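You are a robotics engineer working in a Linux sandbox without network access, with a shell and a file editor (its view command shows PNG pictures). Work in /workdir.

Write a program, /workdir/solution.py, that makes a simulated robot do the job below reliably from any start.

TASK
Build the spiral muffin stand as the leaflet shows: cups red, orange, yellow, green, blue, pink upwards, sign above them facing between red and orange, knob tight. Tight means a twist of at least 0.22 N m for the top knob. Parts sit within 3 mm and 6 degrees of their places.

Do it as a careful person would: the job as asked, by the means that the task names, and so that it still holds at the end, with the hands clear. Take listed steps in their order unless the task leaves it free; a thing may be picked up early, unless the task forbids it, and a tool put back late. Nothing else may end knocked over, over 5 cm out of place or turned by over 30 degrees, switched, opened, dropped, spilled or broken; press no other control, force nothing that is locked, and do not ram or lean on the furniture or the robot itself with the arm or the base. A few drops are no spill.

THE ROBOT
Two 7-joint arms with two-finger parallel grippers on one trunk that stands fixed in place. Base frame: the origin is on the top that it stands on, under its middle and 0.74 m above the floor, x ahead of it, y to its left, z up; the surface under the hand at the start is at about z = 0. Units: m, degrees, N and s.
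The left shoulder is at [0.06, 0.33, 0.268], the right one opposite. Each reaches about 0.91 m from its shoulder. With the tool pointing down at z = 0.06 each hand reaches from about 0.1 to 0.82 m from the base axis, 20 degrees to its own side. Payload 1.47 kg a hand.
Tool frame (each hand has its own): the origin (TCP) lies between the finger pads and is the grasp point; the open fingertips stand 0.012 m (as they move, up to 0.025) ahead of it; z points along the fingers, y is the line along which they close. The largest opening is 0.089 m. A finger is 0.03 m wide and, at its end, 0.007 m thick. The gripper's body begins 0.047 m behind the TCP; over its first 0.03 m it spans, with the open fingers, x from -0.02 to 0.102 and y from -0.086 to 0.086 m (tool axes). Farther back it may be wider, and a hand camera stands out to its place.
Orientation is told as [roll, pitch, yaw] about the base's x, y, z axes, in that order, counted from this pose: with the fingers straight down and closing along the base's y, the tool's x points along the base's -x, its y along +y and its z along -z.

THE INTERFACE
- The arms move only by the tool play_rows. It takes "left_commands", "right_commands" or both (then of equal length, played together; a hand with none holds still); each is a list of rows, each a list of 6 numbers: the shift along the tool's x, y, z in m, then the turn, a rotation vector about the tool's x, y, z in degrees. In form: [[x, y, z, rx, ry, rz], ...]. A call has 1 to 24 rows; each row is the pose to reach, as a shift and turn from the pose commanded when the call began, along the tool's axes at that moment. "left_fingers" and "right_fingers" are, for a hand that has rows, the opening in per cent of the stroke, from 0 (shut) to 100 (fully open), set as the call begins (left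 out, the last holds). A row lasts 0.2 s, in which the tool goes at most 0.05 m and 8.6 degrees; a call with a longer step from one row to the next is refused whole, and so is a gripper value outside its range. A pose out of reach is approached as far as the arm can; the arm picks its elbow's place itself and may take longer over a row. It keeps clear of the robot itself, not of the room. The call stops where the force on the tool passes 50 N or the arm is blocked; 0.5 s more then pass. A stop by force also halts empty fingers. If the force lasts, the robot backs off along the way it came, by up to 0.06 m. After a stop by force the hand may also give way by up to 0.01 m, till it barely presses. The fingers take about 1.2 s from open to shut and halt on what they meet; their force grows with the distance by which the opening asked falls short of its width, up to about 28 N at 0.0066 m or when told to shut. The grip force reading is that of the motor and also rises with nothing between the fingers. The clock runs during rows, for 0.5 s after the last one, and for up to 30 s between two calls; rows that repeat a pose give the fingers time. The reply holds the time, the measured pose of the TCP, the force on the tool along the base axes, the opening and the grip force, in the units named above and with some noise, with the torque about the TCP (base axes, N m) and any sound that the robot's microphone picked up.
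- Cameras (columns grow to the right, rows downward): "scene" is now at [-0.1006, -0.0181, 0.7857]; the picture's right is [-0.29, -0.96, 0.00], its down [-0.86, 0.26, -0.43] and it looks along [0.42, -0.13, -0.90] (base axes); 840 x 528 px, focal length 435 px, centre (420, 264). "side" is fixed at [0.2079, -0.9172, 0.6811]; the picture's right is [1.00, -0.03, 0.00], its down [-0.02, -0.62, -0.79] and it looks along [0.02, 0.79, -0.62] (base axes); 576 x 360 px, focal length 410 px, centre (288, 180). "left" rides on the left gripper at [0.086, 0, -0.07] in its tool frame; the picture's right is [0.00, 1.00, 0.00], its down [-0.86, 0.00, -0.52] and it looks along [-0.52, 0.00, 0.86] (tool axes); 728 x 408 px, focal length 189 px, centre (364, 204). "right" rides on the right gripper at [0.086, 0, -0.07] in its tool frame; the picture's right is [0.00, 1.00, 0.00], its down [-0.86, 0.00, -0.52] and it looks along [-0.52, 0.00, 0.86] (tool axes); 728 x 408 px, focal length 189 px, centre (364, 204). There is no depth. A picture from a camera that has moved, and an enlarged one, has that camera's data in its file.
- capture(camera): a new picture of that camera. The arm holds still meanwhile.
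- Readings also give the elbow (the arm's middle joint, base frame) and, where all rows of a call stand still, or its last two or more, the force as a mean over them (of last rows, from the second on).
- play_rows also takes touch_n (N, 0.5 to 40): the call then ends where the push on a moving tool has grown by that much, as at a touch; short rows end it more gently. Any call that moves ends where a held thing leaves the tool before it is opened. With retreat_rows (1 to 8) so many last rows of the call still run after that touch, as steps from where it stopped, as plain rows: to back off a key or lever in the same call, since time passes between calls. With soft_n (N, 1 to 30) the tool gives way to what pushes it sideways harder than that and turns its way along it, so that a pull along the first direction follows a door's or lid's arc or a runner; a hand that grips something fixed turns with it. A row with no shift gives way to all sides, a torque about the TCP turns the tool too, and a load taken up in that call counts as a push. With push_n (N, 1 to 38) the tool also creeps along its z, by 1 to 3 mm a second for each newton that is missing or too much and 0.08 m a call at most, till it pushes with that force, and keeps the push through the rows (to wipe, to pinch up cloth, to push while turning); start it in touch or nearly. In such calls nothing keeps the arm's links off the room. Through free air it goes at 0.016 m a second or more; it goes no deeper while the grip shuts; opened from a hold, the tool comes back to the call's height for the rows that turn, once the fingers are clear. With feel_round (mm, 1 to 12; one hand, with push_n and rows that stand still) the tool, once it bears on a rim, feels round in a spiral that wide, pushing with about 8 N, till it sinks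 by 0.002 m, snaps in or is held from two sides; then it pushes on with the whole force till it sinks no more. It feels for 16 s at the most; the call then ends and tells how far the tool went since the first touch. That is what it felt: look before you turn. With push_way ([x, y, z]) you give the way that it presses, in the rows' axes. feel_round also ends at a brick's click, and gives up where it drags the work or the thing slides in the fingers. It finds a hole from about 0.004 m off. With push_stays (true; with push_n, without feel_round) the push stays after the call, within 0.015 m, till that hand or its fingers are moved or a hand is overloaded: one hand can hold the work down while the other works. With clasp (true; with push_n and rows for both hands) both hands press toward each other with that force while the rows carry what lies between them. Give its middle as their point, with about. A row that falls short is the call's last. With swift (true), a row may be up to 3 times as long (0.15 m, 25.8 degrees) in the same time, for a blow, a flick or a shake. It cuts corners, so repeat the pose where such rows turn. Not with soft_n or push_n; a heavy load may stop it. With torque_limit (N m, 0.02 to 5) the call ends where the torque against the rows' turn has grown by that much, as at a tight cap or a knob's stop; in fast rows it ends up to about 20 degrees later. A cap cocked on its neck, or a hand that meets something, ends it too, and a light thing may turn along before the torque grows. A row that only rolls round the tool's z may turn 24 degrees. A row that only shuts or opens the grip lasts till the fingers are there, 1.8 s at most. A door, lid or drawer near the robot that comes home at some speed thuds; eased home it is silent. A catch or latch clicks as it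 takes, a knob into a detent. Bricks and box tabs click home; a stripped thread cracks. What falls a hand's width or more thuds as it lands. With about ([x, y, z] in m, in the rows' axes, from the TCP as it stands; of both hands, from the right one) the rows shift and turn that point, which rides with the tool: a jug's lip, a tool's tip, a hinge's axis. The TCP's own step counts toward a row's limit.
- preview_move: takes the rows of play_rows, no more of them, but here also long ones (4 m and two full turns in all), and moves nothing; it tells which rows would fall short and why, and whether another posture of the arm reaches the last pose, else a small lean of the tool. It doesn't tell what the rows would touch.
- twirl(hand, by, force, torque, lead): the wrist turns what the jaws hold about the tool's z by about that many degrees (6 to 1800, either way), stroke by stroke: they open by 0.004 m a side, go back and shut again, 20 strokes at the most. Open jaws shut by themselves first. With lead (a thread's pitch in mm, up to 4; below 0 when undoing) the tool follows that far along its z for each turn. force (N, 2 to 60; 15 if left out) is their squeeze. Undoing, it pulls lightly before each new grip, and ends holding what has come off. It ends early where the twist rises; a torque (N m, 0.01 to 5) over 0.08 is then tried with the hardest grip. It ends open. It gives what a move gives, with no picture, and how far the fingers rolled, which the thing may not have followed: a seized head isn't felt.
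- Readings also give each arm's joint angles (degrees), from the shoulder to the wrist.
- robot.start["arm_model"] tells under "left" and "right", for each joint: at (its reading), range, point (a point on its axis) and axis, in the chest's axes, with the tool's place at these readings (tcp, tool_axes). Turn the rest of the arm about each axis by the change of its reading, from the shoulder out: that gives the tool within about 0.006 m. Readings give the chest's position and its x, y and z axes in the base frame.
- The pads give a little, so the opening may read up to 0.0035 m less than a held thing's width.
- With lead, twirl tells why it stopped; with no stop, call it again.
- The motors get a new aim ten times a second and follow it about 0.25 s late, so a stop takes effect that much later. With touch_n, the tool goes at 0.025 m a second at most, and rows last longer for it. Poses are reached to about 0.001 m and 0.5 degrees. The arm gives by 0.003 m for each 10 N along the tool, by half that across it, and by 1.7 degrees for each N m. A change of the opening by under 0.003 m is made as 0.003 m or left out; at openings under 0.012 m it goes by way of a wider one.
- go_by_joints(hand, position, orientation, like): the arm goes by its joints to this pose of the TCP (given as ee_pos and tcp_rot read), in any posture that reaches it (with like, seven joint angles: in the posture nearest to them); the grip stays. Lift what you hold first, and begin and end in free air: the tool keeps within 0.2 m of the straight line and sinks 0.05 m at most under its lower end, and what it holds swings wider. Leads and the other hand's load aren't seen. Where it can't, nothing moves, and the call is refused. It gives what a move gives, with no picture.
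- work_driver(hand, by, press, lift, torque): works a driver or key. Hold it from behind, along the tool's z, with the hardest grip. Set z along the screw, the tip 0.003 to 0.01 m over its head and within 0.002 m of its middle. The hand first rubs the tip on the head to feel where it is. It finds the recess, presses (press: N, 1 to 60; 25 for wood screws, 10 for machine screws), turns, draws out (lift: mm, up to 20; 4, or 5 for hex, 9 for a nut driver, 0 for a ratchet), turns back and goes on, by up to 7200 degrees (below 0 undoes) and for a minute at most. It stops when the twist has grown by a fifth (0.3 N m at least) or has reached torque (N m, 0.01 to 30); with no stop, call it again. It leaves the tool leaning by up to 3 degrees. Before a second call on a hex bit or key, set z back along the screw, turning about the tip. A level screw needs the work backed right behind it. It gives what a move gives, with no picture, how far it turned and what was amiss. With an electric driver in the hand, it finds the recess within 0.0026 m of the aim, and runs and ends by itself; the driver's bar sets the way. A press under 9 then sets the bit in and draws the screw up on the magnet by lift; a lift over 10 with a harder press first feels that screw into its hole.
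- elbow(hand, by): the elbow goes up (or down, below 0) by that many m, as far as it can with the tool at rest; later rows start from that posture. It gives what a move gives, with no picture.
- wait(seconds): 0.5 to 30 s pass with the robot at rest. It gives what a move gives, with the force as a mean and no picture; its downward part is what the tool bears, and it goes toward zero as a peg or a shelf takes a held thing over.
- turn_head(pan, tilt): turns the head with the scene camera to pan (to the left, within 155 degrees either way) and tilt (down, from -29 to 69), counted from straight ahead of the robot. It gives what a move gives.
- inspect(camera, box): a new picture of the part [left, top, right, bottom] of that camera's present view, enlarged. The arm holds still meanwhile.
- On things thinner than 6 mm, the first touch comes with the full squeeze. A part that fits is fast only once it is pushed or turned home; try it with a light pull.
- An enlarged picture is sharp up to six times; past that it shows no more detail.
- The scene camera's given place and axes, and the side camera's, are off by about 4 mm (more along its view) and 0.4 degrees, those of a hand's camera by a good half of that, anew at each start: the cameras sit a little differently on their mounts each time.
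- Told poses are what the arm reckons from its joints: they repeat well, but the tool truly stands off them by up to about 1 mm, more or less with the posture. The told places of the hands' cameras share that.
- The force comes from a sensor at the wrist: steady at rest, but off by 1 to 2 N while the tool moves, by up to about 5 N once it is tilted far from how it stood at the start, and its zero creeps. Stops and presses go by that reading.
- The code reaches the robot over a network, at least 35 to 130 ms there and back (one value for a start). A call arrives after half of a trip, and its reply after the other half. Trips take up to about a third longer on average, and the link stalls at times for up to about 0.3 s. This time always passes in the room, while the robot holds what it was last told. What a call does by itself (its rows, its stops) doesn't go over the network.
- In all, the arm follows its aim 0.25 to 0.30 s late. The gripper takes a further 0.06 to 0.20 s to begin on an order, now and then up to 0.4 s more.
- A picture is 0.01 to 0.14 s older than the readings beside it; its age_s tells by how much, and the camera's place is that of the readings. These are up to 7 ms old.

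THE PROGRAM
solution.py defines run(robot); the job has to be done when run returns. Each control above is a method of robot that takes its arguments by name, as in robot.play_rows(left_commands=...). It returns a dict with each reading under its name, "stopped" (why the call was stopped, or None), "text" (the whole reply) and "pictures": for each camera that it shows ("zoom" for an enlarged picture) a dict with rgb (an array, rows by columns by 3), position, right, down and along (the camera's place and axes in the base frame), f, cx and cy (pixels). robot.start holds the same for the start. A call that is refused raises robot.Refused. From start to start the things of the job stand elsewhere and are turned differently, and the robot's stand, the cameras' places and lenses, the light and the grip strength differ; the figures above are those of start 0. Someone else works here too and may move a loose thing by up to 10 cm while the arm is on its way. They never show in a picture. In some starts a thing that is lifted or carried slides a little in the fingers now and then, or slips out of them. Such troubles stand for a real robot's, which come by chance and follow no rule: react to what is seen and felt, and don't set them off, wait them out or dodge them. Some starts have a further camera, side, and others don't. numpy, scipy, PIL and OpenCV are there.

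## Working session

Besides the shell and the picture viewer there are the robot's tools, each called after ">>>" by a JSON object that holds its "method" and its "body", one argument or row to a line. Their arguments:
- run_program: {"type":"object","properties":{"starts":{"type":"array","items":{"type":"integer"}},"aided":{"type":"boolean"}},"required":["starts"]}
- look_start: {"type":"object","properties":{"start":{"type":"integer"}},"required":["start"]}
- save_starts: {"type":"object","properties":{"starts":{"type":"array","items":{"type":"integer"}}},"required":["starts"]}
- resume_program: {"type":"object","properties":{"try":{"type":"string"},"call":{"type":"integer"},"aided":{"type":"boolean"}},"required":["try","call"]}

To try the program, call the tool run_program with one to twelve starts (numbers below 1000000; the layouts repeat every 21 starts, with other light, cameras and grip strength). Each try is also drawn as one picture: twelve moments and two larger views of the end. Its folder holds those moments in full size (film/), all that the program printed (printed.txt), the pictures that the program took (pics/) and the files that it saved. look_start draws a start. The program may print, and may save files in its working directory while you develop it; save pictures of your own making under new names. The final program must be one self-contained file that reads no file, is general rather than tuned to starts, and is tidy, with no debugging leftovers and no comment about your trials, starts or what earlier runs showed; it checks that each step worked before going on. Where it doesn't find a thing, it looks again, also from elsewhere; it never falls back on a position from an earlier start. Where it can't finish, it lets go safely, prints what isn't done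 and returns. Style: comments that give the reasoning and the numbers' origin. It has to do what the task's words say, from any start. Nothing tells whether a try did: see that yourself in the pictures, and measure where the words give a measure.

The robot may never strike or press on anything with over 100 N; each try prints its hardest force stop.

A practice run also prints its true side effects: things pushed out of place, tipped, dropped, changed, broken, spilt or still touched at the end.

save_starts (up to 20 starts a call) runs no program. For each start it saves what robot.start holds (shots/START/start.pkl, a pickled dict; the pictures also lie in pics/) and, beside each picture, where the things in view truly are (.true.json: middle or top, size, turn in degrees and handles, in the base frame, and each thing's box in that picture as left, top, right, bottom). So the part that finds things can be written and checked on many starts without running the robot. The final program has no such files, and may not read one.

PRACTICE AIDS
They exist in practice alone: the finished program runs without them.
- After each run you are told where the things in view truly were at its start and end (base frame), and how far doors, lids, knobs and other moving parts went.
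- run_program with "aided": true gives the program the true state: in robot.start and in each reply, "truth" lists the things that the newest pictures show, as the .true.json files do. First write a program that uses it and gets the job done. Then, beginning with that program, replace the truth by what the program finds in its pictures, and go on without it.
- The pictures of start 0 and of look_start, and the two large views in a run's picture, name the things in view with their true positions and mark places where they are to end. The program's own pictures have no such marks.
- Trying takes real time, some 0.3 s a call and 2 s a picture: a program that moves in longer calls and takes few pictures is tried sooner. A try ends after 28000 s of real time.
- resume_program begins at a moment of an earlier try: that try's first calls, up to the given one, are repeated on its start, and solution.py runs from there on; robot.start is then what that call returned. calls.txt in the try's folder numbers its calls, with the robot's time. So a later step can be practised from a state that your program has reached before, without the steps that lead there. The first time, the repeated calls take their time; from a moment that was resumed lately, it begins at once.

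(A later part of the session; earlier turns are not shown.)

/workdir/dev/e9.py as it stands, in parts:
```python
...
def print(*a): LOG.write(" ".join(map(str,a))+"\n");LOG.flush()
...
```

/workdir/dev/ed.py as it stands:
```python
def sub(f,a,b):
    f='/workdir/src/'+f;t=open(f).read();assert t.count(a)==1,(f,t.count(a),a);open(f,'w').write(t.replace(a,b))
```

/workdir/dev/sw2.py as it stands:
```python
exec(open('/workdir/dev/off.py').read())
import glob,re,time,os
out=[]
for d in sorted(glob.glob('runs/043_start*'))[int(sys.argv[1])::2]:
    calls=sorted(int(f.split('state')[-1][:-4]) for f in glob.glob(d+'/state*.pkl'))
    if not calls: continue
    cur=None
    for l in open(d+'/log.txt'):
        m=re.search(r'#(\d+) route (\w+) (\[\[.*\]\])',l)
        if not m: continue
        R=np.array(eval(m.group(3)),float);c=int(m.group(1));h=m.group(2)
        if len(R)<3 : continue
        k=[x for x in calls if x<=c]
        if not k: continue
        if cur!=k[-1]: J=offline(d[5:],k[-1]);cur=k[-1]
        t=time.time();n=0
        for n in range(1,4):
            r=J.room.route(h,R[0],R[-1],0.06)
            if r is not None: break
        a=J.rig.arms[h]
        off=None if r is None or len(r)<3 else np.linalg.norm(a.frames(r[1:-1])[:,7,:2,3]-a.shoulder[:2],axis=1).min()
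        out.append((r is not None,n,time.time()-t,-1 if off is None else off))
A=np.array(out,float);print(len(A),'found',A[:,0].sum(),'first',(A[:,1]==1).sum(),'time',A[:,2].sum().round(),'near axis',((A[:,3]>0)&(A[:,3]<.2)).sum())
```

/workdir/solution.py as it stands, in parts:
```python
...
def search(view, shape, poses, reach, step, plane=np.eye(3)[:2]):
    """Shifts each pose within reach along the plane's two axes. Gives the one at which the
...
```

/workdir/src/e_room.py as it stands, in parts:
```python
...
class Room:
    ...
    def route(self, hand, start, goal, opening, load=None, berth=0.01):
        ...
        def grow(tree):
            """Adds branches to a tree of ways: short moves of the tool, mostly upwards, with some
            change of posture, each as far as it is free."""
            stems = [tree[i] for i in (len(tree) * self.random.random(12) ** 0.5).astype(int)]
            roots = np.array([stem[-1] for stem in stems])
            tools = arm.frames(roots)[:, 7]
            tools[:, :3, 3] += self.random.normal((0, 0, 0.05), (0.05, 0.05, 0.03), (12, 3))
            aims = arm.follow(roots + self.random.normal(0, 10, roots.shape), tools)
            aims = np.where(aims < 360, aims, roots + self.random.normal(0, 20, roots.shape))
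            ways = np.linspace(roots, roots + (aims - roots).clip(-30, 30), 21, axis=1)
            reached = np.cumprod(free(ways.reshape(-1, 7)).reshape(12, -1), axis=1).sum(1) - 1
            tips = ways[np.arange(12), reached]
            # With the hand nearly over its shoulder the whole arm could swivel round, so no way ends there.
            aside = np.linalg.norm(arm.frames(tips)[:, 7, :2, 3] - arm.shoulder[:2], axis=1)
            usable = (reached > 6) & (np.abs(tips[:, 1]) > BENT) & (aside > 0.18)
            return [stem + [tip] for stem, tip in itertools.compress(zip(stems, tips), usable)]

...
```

```bash
cd /workdir && sed -i 's/(aside > 0.18)/(aside > 0.2)/' src/e_room.py && (python dev/sw2.py 0 & python dev/sw2.py 1; wait); cat src/i_plan.py; sed -n 120,210p src/f_yfind.py
```

```text
75 found 75.0 first 75 time 16.0 near axis 0
110 found 110.0 first 110 time 22.0 near axis 0


# ---------------------------------------------------------------------------------------------
# Planning: which hand takes which part with which grip.
# ---------------------------------------------------------------------------------------------
LIFT = 0.055  # the straight way over a part on the table: enough to clear the others
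HOVER = POST_TIP + 0.06  # a part's underside comes to the stand at this height
CRAMPED = 4  # a visit costs about 1 with room all round, and this much with several gaps near their margins
SLANT = 38  # what goes far down the post is held at this tilt, so that the post passes the gripper's body


def leaflet():
    """The steps: each part's name and its pose on the foot, with x along the lowest arm."""
    arms = [upright(0, 0, FOOT_TOP + THICK.height + i * ARM.height, 60 * i) for i in range(6)]
    top = arms[-1][2, 3] + ARM.height
    return [("thick collar", upright(0, 0, FOOT_TOP, 0)), *(("arm", pose) for pose in arms),
            *((colour + " cup", pose @ upright(PEG_OUT, 0, PEG_SEAT, 0)) for colour, pose in zip(COLOURS, arms)),
            ("sign", upright(0, 0, top, 30)), ("thin collar", upright(0, 0, top + SIGN.height, 0)),
            ("knob", upright(0, 0, top + SIGN.height + THIN.height, 0))]


STEPS = leaflet()
TURNS = {name: index for index, (name, _) in enumerate(STEPS)}  # the last step that needs each name
ONWARD, PLAIN, STEEP = range(3)  # a grip suits the part's next place, or the table only, or is a last resort


def upright_grips(kind):
    """An arm's bar must not point at the camera, and the sign is held across its face."""
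    azimuths = {ARM: range(-150, 151, 10), ARM_END: (0, 180), SIGN: (90, 270)}.get(kind, range(0, 360, 15))
    tilts = {THICK: ((SLANT,), (0, 20, -20), (-40, -55)), ARM: ((SLANT,), (0, 20), (-20, -40, -55)),
             ARM_END: ((), (0, 10, -10), (30, -30)), CUP: ((0, 20, -20, 30, SLANT), (-SLANT,), (-55,)),
             SIGN: ((0, 15, -15, 30), (-30,), (SLANT, -45, -55)), THIN: ((0,), (15, -15, 30, -30), (SLANT, -55)),
             KNOB: ((0,), (20, -20, SLANT), (-40, -55))}[kind]
    return [((azimuth, tilt, use), grasp_of(kind, azimuth, tilt))
            for use in (ONWARD, PLAIN, STEEP) for tilt in tilts[use] for azimuth in azimuths]


def fallen_grips(kind):
    """The fingers close along the line that it is rolled about; a round one may be rolled any way."""
    grips = []
    for tilt, azimuth in itertools.product(np.linspace(*TILTS, 11), range(0, 360, 180 if kind.period else 15)):
        own = azimuth if kind.period else 180 * (tilt < 0)
        if (grasp := fallen_grasp_of(kind, own, tilt)) is not None:
            grips.append(((azimuth, tilt, ONWARD), upright(0, 0, 0, azimuth - own) @ grasp))
    return grips


@functools.cache
def grips_of(kind):
    """The ways to hold a kind: rows of azimuth, tilt and use; the tool's poses; and the part's
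    outline in the tool's frame."""
    grips, grasps = map(np.array, zip(*(fallen_grips if kind.fallen else upright_grips)(kind)))
    return grips, grasps, np.array([apply(inverse(grasp), kind.shape.points[::8]) for grasp in grasps])


def opening_for(kind):
    """8 mm to spare on either side: more than a part's place is off, and little enough for a crowded table."""
    return round(kind.width + 0.016, 3)


def stands_on_table(pose):
    return pose[2, 3] < FOOT_TOP / 2 or lean_of(pose) > 45


@dataclass
class Plan:
    cost: float
    hand: str
    part: Part
    kind: Kind  # tells how it is held
    spin: float  # turns the part's frame, by one of its symmetries, to suit the grasp
    grasp: np.ndarray
    back: float  # the hand comes down this far beside the part
    fetch_joints: np.ndarray
    place_joints: np.ndarray
    target: np.ndarray
    rests: dict

    def landing(self):
        return backed(self.part.pose @ upright(0, 0, 0, self.spin) @ self.grasp, self.back)


@dataclass
class Access:
    """For each hand and grip: the cost of coming down to a part at this pose, and the joint angles to begin with."""
    kind: Kind
    pose: np.ndarray
    back: float
    rests: dict
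    costs: np.ndarray
    joints: np.ndarray

    def __bool__(self):
        return bool(np.isfinite(self.costs).any())


def pair(part, fetching, placing, extra=0.0):
    """The easiest plan that joins these two accesses with one grip, or None."""
    kind, (grips, grasps, _) = fetching.kind, grips_of(fetching.kind)
    spins = grips[:, None, 0] - grips[:, 0]
    same = (grips[:, None, 1] == grips[:, 1]) & (spins % (kind.period or 1) == 0)
    awkward = np.where(same, np.abs(grips[:, 1]) / 100 + (grips[:, 2] == STEEP), np.inf)
    costs = fetching.costs[:, :, None] + placing.costs[:, None] + awkward
    costs += np.abs(fetching.joints[:, :, None] - placing.joints[:, None]).sum(3) / 1000 + extra
    side, i, j = best = np.unravel_index(costs.argmin(), costs.shape)
    if np.isinf(costs[best]):
        return None
    return Plan(costs[best], HANDS[side], part, kind, spins[i, j], grasps[j], fetching.back,
                fetching.joints[side, i], placing.joints[side, j], placing.pose, fetching.rests)


def cheapest(plans):
    return min(filter(None, plans), key=lambda plan: plan.cost, default=None)


class Planner(Scout):
    @property
    def step(self):
        return min(self.todo, default=len(STEPS))

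    @property
    def loose(self):
        return [part for part in self.room.parts if part.kind is not TIN and part not in self.stand]

    @contextlib.contextmanager
    def foreseen(self, count, gone=(), yaw=0):
        """Within this the room is as it will be after that many steps, without the parts that are gone."""
        real, frame = (self.room.parts, self.stand), self.stand[0].pose @ upright(0, 0, 0, yaw)
        coming = [Part(name, KIT[name], frame @ place)
                  for step, (name, place) in enumerate(STEPS[:count]) if step in self.todo]
        self.room.parts, self.stand = [part for part in real[0] if part not in gone] + coming, real[1] + coming
        try:
            yield frame
        finally:
            self.room.parts, self.stand = real

    def bearers(self, pose):
        """What of the stand a part at that pose touches, or slides along."""
        if stands_on_table(pose):
            return []
        if apart(pose, self.stand[0].pose) < PEG_OUT / 2:
            return [self.stand[1], [part for part in self.stand if part.kind not in (CUP, POST)][-1]]
        arms = [part for part in self.stand if part.kind is ARM]
        return [min(arms, key=lambda arm: abs(arm.pose[2, 3] + PEG_SEAT - pose[2, 3]))]

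    def access(self, kind, pose, spared=(), use=ONWARD, back=0.0):
        """Tries all grips, up to that use, in which the fingers close level and the hand's tilt is
        allowed. A hand that slides in from the side does so fingers first."""
        grips, grasps, loads = grips_of(kind)
        x, y, z = (pose @ grasps)[:, 2, :3].T  # how far the tool's axes point upwards
        tilts = np.degrees(np.arctan2(-x, -z)).round()
        tried = (grips[:, 2] <= use) & (np.abs(y) < 0.1) & (tilts >= TILTS[0]) & (tilts <= TILTS[1])
        tried &= tilts * back >= 0
        rise, spared = LIFT if stands_on_table(pose) else HOVER - pose[2, 3], [*spared, *self.bearers(pose)]
        costs, joints = np.full((2, len(grips)), np.inf), np.zeros((2, len(grips), 7))
        for side, hand in enumerate(HANDS if tried.any() else ()):
            costs[side, tried], joints[side, tried] = self.room.visits(
                hand, pose @ grasps[tried], rise, opening_for(kind), loads[tried], spared, back)
        return Access(kind, pose, back, self.room.rests, costs, joints)

    def fetchings(self, part, use=PLAIN):
        """All accesses to a loose part. As a last resort it is drawn out sideways from under an overhang."""
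        kinds, found = (ARM, ARM_END) if part.kind is ARM else (part.kind,), []
        for backs in ((0.0,), (0.04, -0.04), (0.08, -0.08))[:3 if use == STEEP else 1]:
            if all(fetching.costs.min() > CRAMPED for fetching in found):
                found += [self.access(kind, part.pose, [part], use, back) for kind in kinds for back in backs]
        return list(filter(None, found))

    def placings(self, kind, step, spared=()):
        """The accesses to where a part goes next: its place on the stand, or room to be set upright."""
        places = self.free_places(kind)[:60] @ kind.tipped if kind.fallen else [self.stand[0].pose @ STEPS[step][1]]
        return list(itertools.islice(filter(None, (self.access(kind, place, spared) for place in places)), 12))

    def direct(self, parts, step):
        """The easiest way to take one of these like parts to its next place in one grip, or None."""
        placings = self.placings(parts[0].kind, step, parts[:len(parts) == 1])
        fetchings = [(part, self.access(part.kind, part.pose, [part])) for part in parts if placings]
        return cheapest(pair(*fetching, placing) for fetching in fetchings for placing in placings)

    def somehow(self, planning, parts, step):
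        """Plans with the arms at their usual rests, and failing that with them turned away from a part."""
        for shunned in (None, *parts) if parts else ():
            self.choose_rests(shunned)
            plan = planning([shunned] if shunned else parts, step)
            if plan:
                return plan
        return None

    def cramped(self, parts, count, limit, gone=()):
        """Those of the parts that would cost more than the limit to take after that many steps."""
        self.choose_rests()
        found = []
        for part in (part for part in parts if apart(part.pose, self.stand[0].pose) < 0.3):
            earlier = [other for other in self.loose if TURNS[other.name] < TURNS[part.name]]
            with self.foreseen(count, [*gone, *earlier]):
                if not any(fetching.costs.min() < limit for fetching in self.fetchings(part)):
                    found.append(part)
        return found

    def free_places(self, kind):
        """Poses on the table with room all round, the roomiest first, and those in front before those aside."""
        yaws = range(0, 360, 60 if kind.period > 60 or kind.fallen else 360)
        places = np.array([upright(x, y, 0, yaw) for x in np.arange(0.16, 0.58, 0.04)
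                           for y in np.arange(-0.52, 0.53, 0.04) for yaw in yaws])
        solids, spiral = Part("", kind, np.eye(4)).solids(), (*self.stand[0].pose[:2, 3], 0, PEG_OUT + 0.06, 0, 0)
        around = np.r_[self.room.solids(), self.room.trunk, [spiral]] + (0, 0, 0, 0.03, 0.3, 0)  # 30 mm for a finger
        centres = carry(places, solids[:, :3])
        gaps = np.minimum(least_gap(centres, solids[:, 3], around), self.room.clutter_gap(centres, solids[:, 3] + 0.03))
        order = np.argsort(0.1 * np.hypot(places[:, 0, 3] - 0.33, places[:, 1, 3]) - gaps)
        return places[order[gaps[order] > -0.015]]

    def detour(self, parts, step):
        """A plan that takes one of the parts to a place on the table from which it can go on at
        that step, or None."""
        kind, plans = parts[0].kind, []
        fetchings = [(part, fetching) for part in parts for fetching in self.fetchings(part, STEEP)]
        with self.foreseen(step, parts):
            placings = self.placings(kind, step)
        for count, place in enumerate(self.free_places(kind)[:150] if placings and fetchings else ()):
            with self.foreseen(step):
                again = self.access(kind, place)
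            if onward := cheapest(pair(parts[0], again, placing) for placing in placings):
                downs = {held: self.access(held, place, use=STEEP) for held in {each.kind for _, each in fetchings}}
                plans += [pair(part, fetching, downs[fetching.kind], onward.cost) for part, fetching in fetchings]
            if any(plans) and count >= 10:
                break
        return cheapest(plans)

    def spiral_costs(self, yaw=0):
        """What it will cost to put on each cup that is still to come, and the sign."""
        costs = []
        for step, (name, place) in enumerate(STEPS):
            if step in self.todo and KIT[name] in (CUP, SIGN):
                with self.foreseen(step, self.loose, yaw) as frame:
                    costs.append(min(self.access(KIT[name], frame @ place).costs.min(), 100))
        trace("spiral", yaw, np.round(costs, 1).tolist())
        return np.array(costs)

    def choose_spiral(self):
        """The lowest arm may point along any of the post's six flats. Takes the one that leaves the
        hands most room, and turns the foot's frame to it."""
        yaw = min(range(0, 360, 60), key=lambda yaw: (self.spiral_costs(yaw) ** 2).sum())
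        self.move_stand(self.stand[0].pose @ upright(0, 0, 0, yaw))

    def roomier_place(self):
        """If a peg is too close to a column or anything else that is tall: a free pose for the foot,
        within 45 mm and 25 degrees of its own, that gives the pegs 10 mm more at least. Else None."""
        if TURNS["sign"] not in self.todo or self.spiral_costs().max() < 2.5:
            return None
        ways = [(0, 0, 0), *(reach * way for reach in (0.015, 0.03, 0.045) for way in RING)]
        poses = self.stand[0].pose @ np.array([upright(*way, yaw) for way in ways for yaw in (0, 12, -12, 25, -25)])
        columns = [(*arm.shoulder[:2], 0.15, 0.047, 0.16, 0) for arm in self.rig.arms.values()]
        around = np.r_[self.room.solids(self.stand), self.room.trunk, columns]
        rims, pegs = carry(poses, np.array([0.01 * UP])), carry(poses, PEG_OUT * RING[::2] + 0.1 * UP)
        free = gap_to(rims, around).min(1) - FOOT.bulk[0][2] / 1000
        tall = around[around[:, 2] + around[:, 4] > 0.05]
        space = np.minimum(gap_to(pegs[:, :, None], tall).min((1, 2)), self.room.clutter_gap(pegs, 0.0))
        worth = space.clip(None, 0.09) + 0.3 * free.clip(None, 0.03)
        best = np.where(free > min(free[0] - 0.001, 0.01), worth, -1).argmax()
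        trace("roomier", space[0], space[best], free[0], free[best], poses[best])
        return poses[best] if space[best] > space[0] + 0.01 else None

    def best_move(self):
        """The plan for the next part. What has fallen over is set upright first. Of the arms, those
        go first that the growing stand would shut in; any other part that it would shut in is moved
        out beforehand."""
        step, name = self.step, STEPS[self.step][0]
        for part in (part for part in self.loose if part.kind.fallen):
            if plan := self.somehow(self.direct, [part], step) or self.somehow(self.detour, [part], step):
                return plan
        standing = [part for part in self.loose if not part.kind.fallen]
        parts = [part for part in standing if part.name == name]
        if all(part.name != name for part in self.loose):
            raise Trouble(f"the {name} is not to be seen")
        urgent = self.cramped(parts, TURNS[name], 2) if len(parts) > 1 else []
        plan = self.somehow(self.direct, urgent, step) or self.somehow(self.direct, parts, step)
        if plan:
            waiting = [part for part in standing if part is not plan.part]
            for part in self.cramped(waiting, step + 1, CRAMPED, [plan.part]):
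                detour = self.somehow(self.detour, [part], step + 1 if part.kind is ARM else TURNS[part.name])
                if detour:
                    return detour
        plan = plan or self.somehow(self.detour, urgent, step) or self.somehow(self.detour, parts, step)
        if not plan:
            for poses in self.room.barred.values():
                poses.clear()  # what failed once is better than nothing
            raise Trouble(f"no hand can take the {name} to its place")
        return plan

    def next_move(self):
        """The best move for which the arm also finds a way with the part in its hand."""
        for _ in range(6):
            plan = self.best_move()
            room, load = copy.copy(self.room), apply(inverse(plan.grasp), plan.kind.shape.points[::8])
            room.parts, room.rests = [part for part in room.parts if part is not plan.part], plan.rests
            if room.route(plan.hand, plan.fetch_joints, plan.place_joints, opening_for(plan.kind), load) is not None:
                return plan
            self.room.barred[plan.hand].append(plan.landing())
        raise Trouble(f"no way was found for the {plan.part.name}")
        # A hole, a third darker than its rim or more, tells a collar from the knob and a hub from a peg.
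        rings = view.project(apply(pose, np.multiply.outer((0.003, 0.0115), RING) + kind.height * UP))
        middle, rim = np.median(sample(view.colours, rings)[..., 0], 1)
        score *= 1 if (rim - middle > 0.2) == (kind is not KNOB) else 0.5
    return score


def spot(view, name, kind):
    """All on the table that might be the named thing, as (score, part). Patches of its colour
    propose places, and its edges settle them."""
    paints, cell, found = paints_of(name), 0.003, []
    radius, (tops, margin) = kind.bulk[0][2] / 1000, probes_of(kind)
    grid = np.moveaxis(np.mgrid[-0.1:0.8:cell, -0.95:0.95:cell, 0:1], 0, -1)[:, :, 0]
    patch = np.float32(ndimage.binary_fill_holes(view.painted(paints, grid + 0.7 * kind.height * UP)))
    patch = cv2.GaussianBlur(patch, (0, 0), 0.6 * radius / cell)
    around = cv2.GaussianBlur(view.painted(["wood"], grid), (0, 0), (radius + 0.015) / cell)
    seeds = grid[(patch == ndimage.maximum_filter(patch, int(radius / cell))) & (patch > 0.3) & (around > 0.25)]
    turns = np.arange(0, kind.period or 1, 6.0 if kind.period > 60 else 20.0)
    shifts = (np.zeros(3), *(0.006 * RING[::2]))  # a patch's middle is not quite the thing's
    for seed in seeds[view.sees(seeds + kind.height * UP)]:
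        poses = np.array([upright(*seed, yaw) for yaw in turns])
        shares = np.max([view.painted(paints, carry(poses, tops) + shift).mean(1)
                         * view.painted(["wood"], carry(poses, margin) + shift).mean(1) for shift in shifts], 0)
        if shares.max() > 0.2:
            score, pose = search(view, kind.shape, poses[shares > shares.max() - 0.2], 0.008 + 0.3 * radius, 0.0015)
            if score > 0.25:
                part = Part(name, kind, refine([view], kind.shape, pose, on_table(kind, 0.005, 10), 0.004)[0])
                found.append((likeness(view, part), part))
    return found


def overlap(one, other):
    return gap_to(one.solids()[:, None, :3], other.solids()).min() < 0.002


def take_stock(views, names, upset=(), refuted=()):
    """Finds the named things (a name may repeat) on the table; those not seen are left out. The
    upset ones may have fallen over. All views that show a place vote on it, and the likeliest
    thing takes it. A sighting that a closer look has refuted comes later in line, and so does a
    fallen one: from above, an upright arm passes for an overturned one, with up to 0.1 more."""
    ranked, found, names = [], [], list(names)
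    sought = [(name, KIT[name]) for name in sorted(set(names))]
    sought += [(name, fallen) for name, kind in sought if name in upset for fallen in FALLEN.get(kind, ())]
    for thing in sought:
        for view in views:
            if thing not in view.sightings:
                view.sightings[thing] = spot(view, *thing)
        sightings = [view.sightings[thing] for view in views]
        for score, part in itertools.chain(*sightings):
            votes = [max([vote for vote, other in seen if apart(other.pose, part.pose) < 0.015], default=0)
                     for view, seen in zip(views, sightings) if view.shows(part) > 0.8]
            doubts = sum(apart(old.pose, part.pose) < 0.015 for old in refuted if old.kind.shape is part.kind.shape)
            if (score := np.mean(votes + [score])) > 0.45:
                ranked.append((score - 0.3 * doubts - 0.15 * bool(part.kind.fallen), part))
    ranked = [part for _, part in sorted(ranked, key=lambda pair: -pair[0])]
    for part in ranked:
        if part.name in names and not any(overlap(part, other) for other in found):
            part.rivals = tuple(other for other in ranked
                                if other.name == part.name and other.kind is not part.kind and overlap(part, other))
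            found.append(part)
            names.remove(part.name)
    return found


def map_clutter(views, parts):
    """The heights of what is not known by its shape: wherever no view shows bare table, the leaflet
    may stand. A wall runs right behind the table; at its ends the arms may overhang it by 0.2 m."""
    grid = np.moveaxis(np.mgrid[:CELLS[0], :CELLS[1], :1], 0, -1)[:, :, 0] * CELL + CORNER + (CELL / 2, CELL / 2, 0)
    bare, seen = np.zeros((2,) + CELLS[:2], bool)
    large = [(part.kind.shape, part.pose) for part in parts if part.kind in (TIN, FOOT)]
    for view in views:
        shown = view.sees(grid.reshape(-1, 3), large).reshape(seen.shape)
        bare |= ndimage.binary_opening(shown & (view.painted(["wood"], grid) > 0), np.ones((2, 2)))
        seen |= shown
    for part in parts:
        bare |= gap_to(grid[:, :, None], part.solids()).min(2) < 0.015
    x, y = grid[:, 0, 0], grid[0, :, 1]
    along = y[bare[(x > 0) & (x < 0.5)].sum(0) > 15]  # the table: rows and columns with 0.15 m of wood
    depth = x[bare[:, (y > along[0]) & (y < along[-1])].sum(1) > 15][-1]
    on_it = (x > 0)[:, None] & (y > along[0] + 0.03) & (y < along[-1] - 0.03)
    covered = ndimage.binary_opening(seen & ~bare & on_it, np.ones((5, 5)))
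    covered = ndimage.binary_closing(covered, np.ones((7, 7)))  # some print looks like wood
    # The leaflet faces the robot and leans back, rising by 1.9 in 1. It is mapped steeper than that,
    # but from its second cell on, so that the fingers may take a part that has rolled up to it.
    behind = CELL * (ndimage.maximum_filter1d(covered.cumsum(0), 7, axis=1) - 1)
    heights = covered * np.minimum(2.5 * behind, TALLEST)
    heights[x > depth] = heights[:, (y < along[0] - 0.2) | (y > along[-1] + 0.2)] = np.inf
    return heights
```

```bash
cd /workdir && cat build.py && python build.py final && wc solution.py && awk 'length>120 {print FILENAME": "FNR": "length}' solution.py; grep -n "trace\|truth\|open(\|pickle\|start [0-9]\|trial\|earlier" solution.py; python - <<'E'
import ast,builtins,symtable
src=open('/workdir/solution.py').read()
ns={};exec(compile(src,'s','exec'),ns)
def walk(t):
    for s in t.get_symbols():
        if s.is_global() and s.is_referenced() and s.get_name() not in ns and not hasattr(builtins,s.get_name()): print('undefined',t.get_name(),s.get_name())
        if t.get_type()=='function' and s.is_local() and not s.is_referenced() and not s.get_name().startswith(('_','.')):
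            kids=any(s.get_name() in [x.get_name() for x in c.get_symbols()] for c in t.get_children())
            if not kids: print('unused local',t.get_name(),s.get_name())
    for c in t.get_children(): walk(c)
walk(symtable.symtable(src,'s','exec'))
import re
for n in ns:
    if not n.startswith('__') and len(re.findall(r'\b'+n+r'\b',src))<2: print('unused global',n)
for n in ast.walk(ast.parse(src)):
    if isinstance(n,ast.FunctionDef) and len(re.findall(r'\b'+n.name+r'\b',src))<2: print('unused def',n.name)
E
```

```text
import sys,glob,re
text=''.join(open(f).read() for f in sorted(glob.glob('/workdir/src/*.py')))
if sys.argv[1:2]==['final']:
    text=''.join(l for l in text.splitlines(True) if not re.match(r'\s*trace(_\w+)?\(',l))
else:
    text+=open('/workdir/dev/hooks.py').read()+''.join(open(f).read() for f in sys.argv[2:])
compile(text,'solution.py','exec');open('/workdir/solution.py','w').write(text);print(text.count('\n'),'lines')
2156 lines
  2156  14936 119327 solution.py
1385:                           key=lambda trial: sum(search(view, upper, [trial], 0.003, 0.0007)[0] for view in far + near))
1621:            earlier = [other for other in self.loose if TURNS[other.name] < TURNS[part.name]]
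1622:            with self.foreseen(count, [*gone, *earlier]):
undefined top x
undefined top y
undefined top colour
undefined top kind
undefined top falls
undefined top fall
undefined top index
undefined top name
unused local turned ring
unused local __init__ frame
unused local hides points
unused local hides eye
unused local hand_balls radius
unused local solids spared
unused local painted paints
unused local spot tops
unused local spot margin
unused local spot seed
unused local take_stock upset
unused local __init__ chest
unused local calibrate tilt
unused local upright_grips azimuths
unused local upright_grips tilts
unused local foreseen gone
unused local fetchings self
unused local fetchings backs
unused local free_places yaws
unused local detour onward
unused local detour downs
unused local line_up play
unused global run
unused def run
unused def __bool__
```

```bash
cd /workdir && python - <<'E'
exec(open('/workdir/dev/ed.py').read())
sub('h_eyes.py','key=lambda trial: sum(search(view, upper, [trial], 0.003, 0.0007)[0] for view in far + near))','key=lambda guess: sum(search(view, upper, [guess], 0.003, 0.0007)[0] for view in far + near))')
E
python build.py final && awk 'length>120' solution.py; cp -r src src_044; cp solution.py solution_044.py
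```

```text
2156 lines
```

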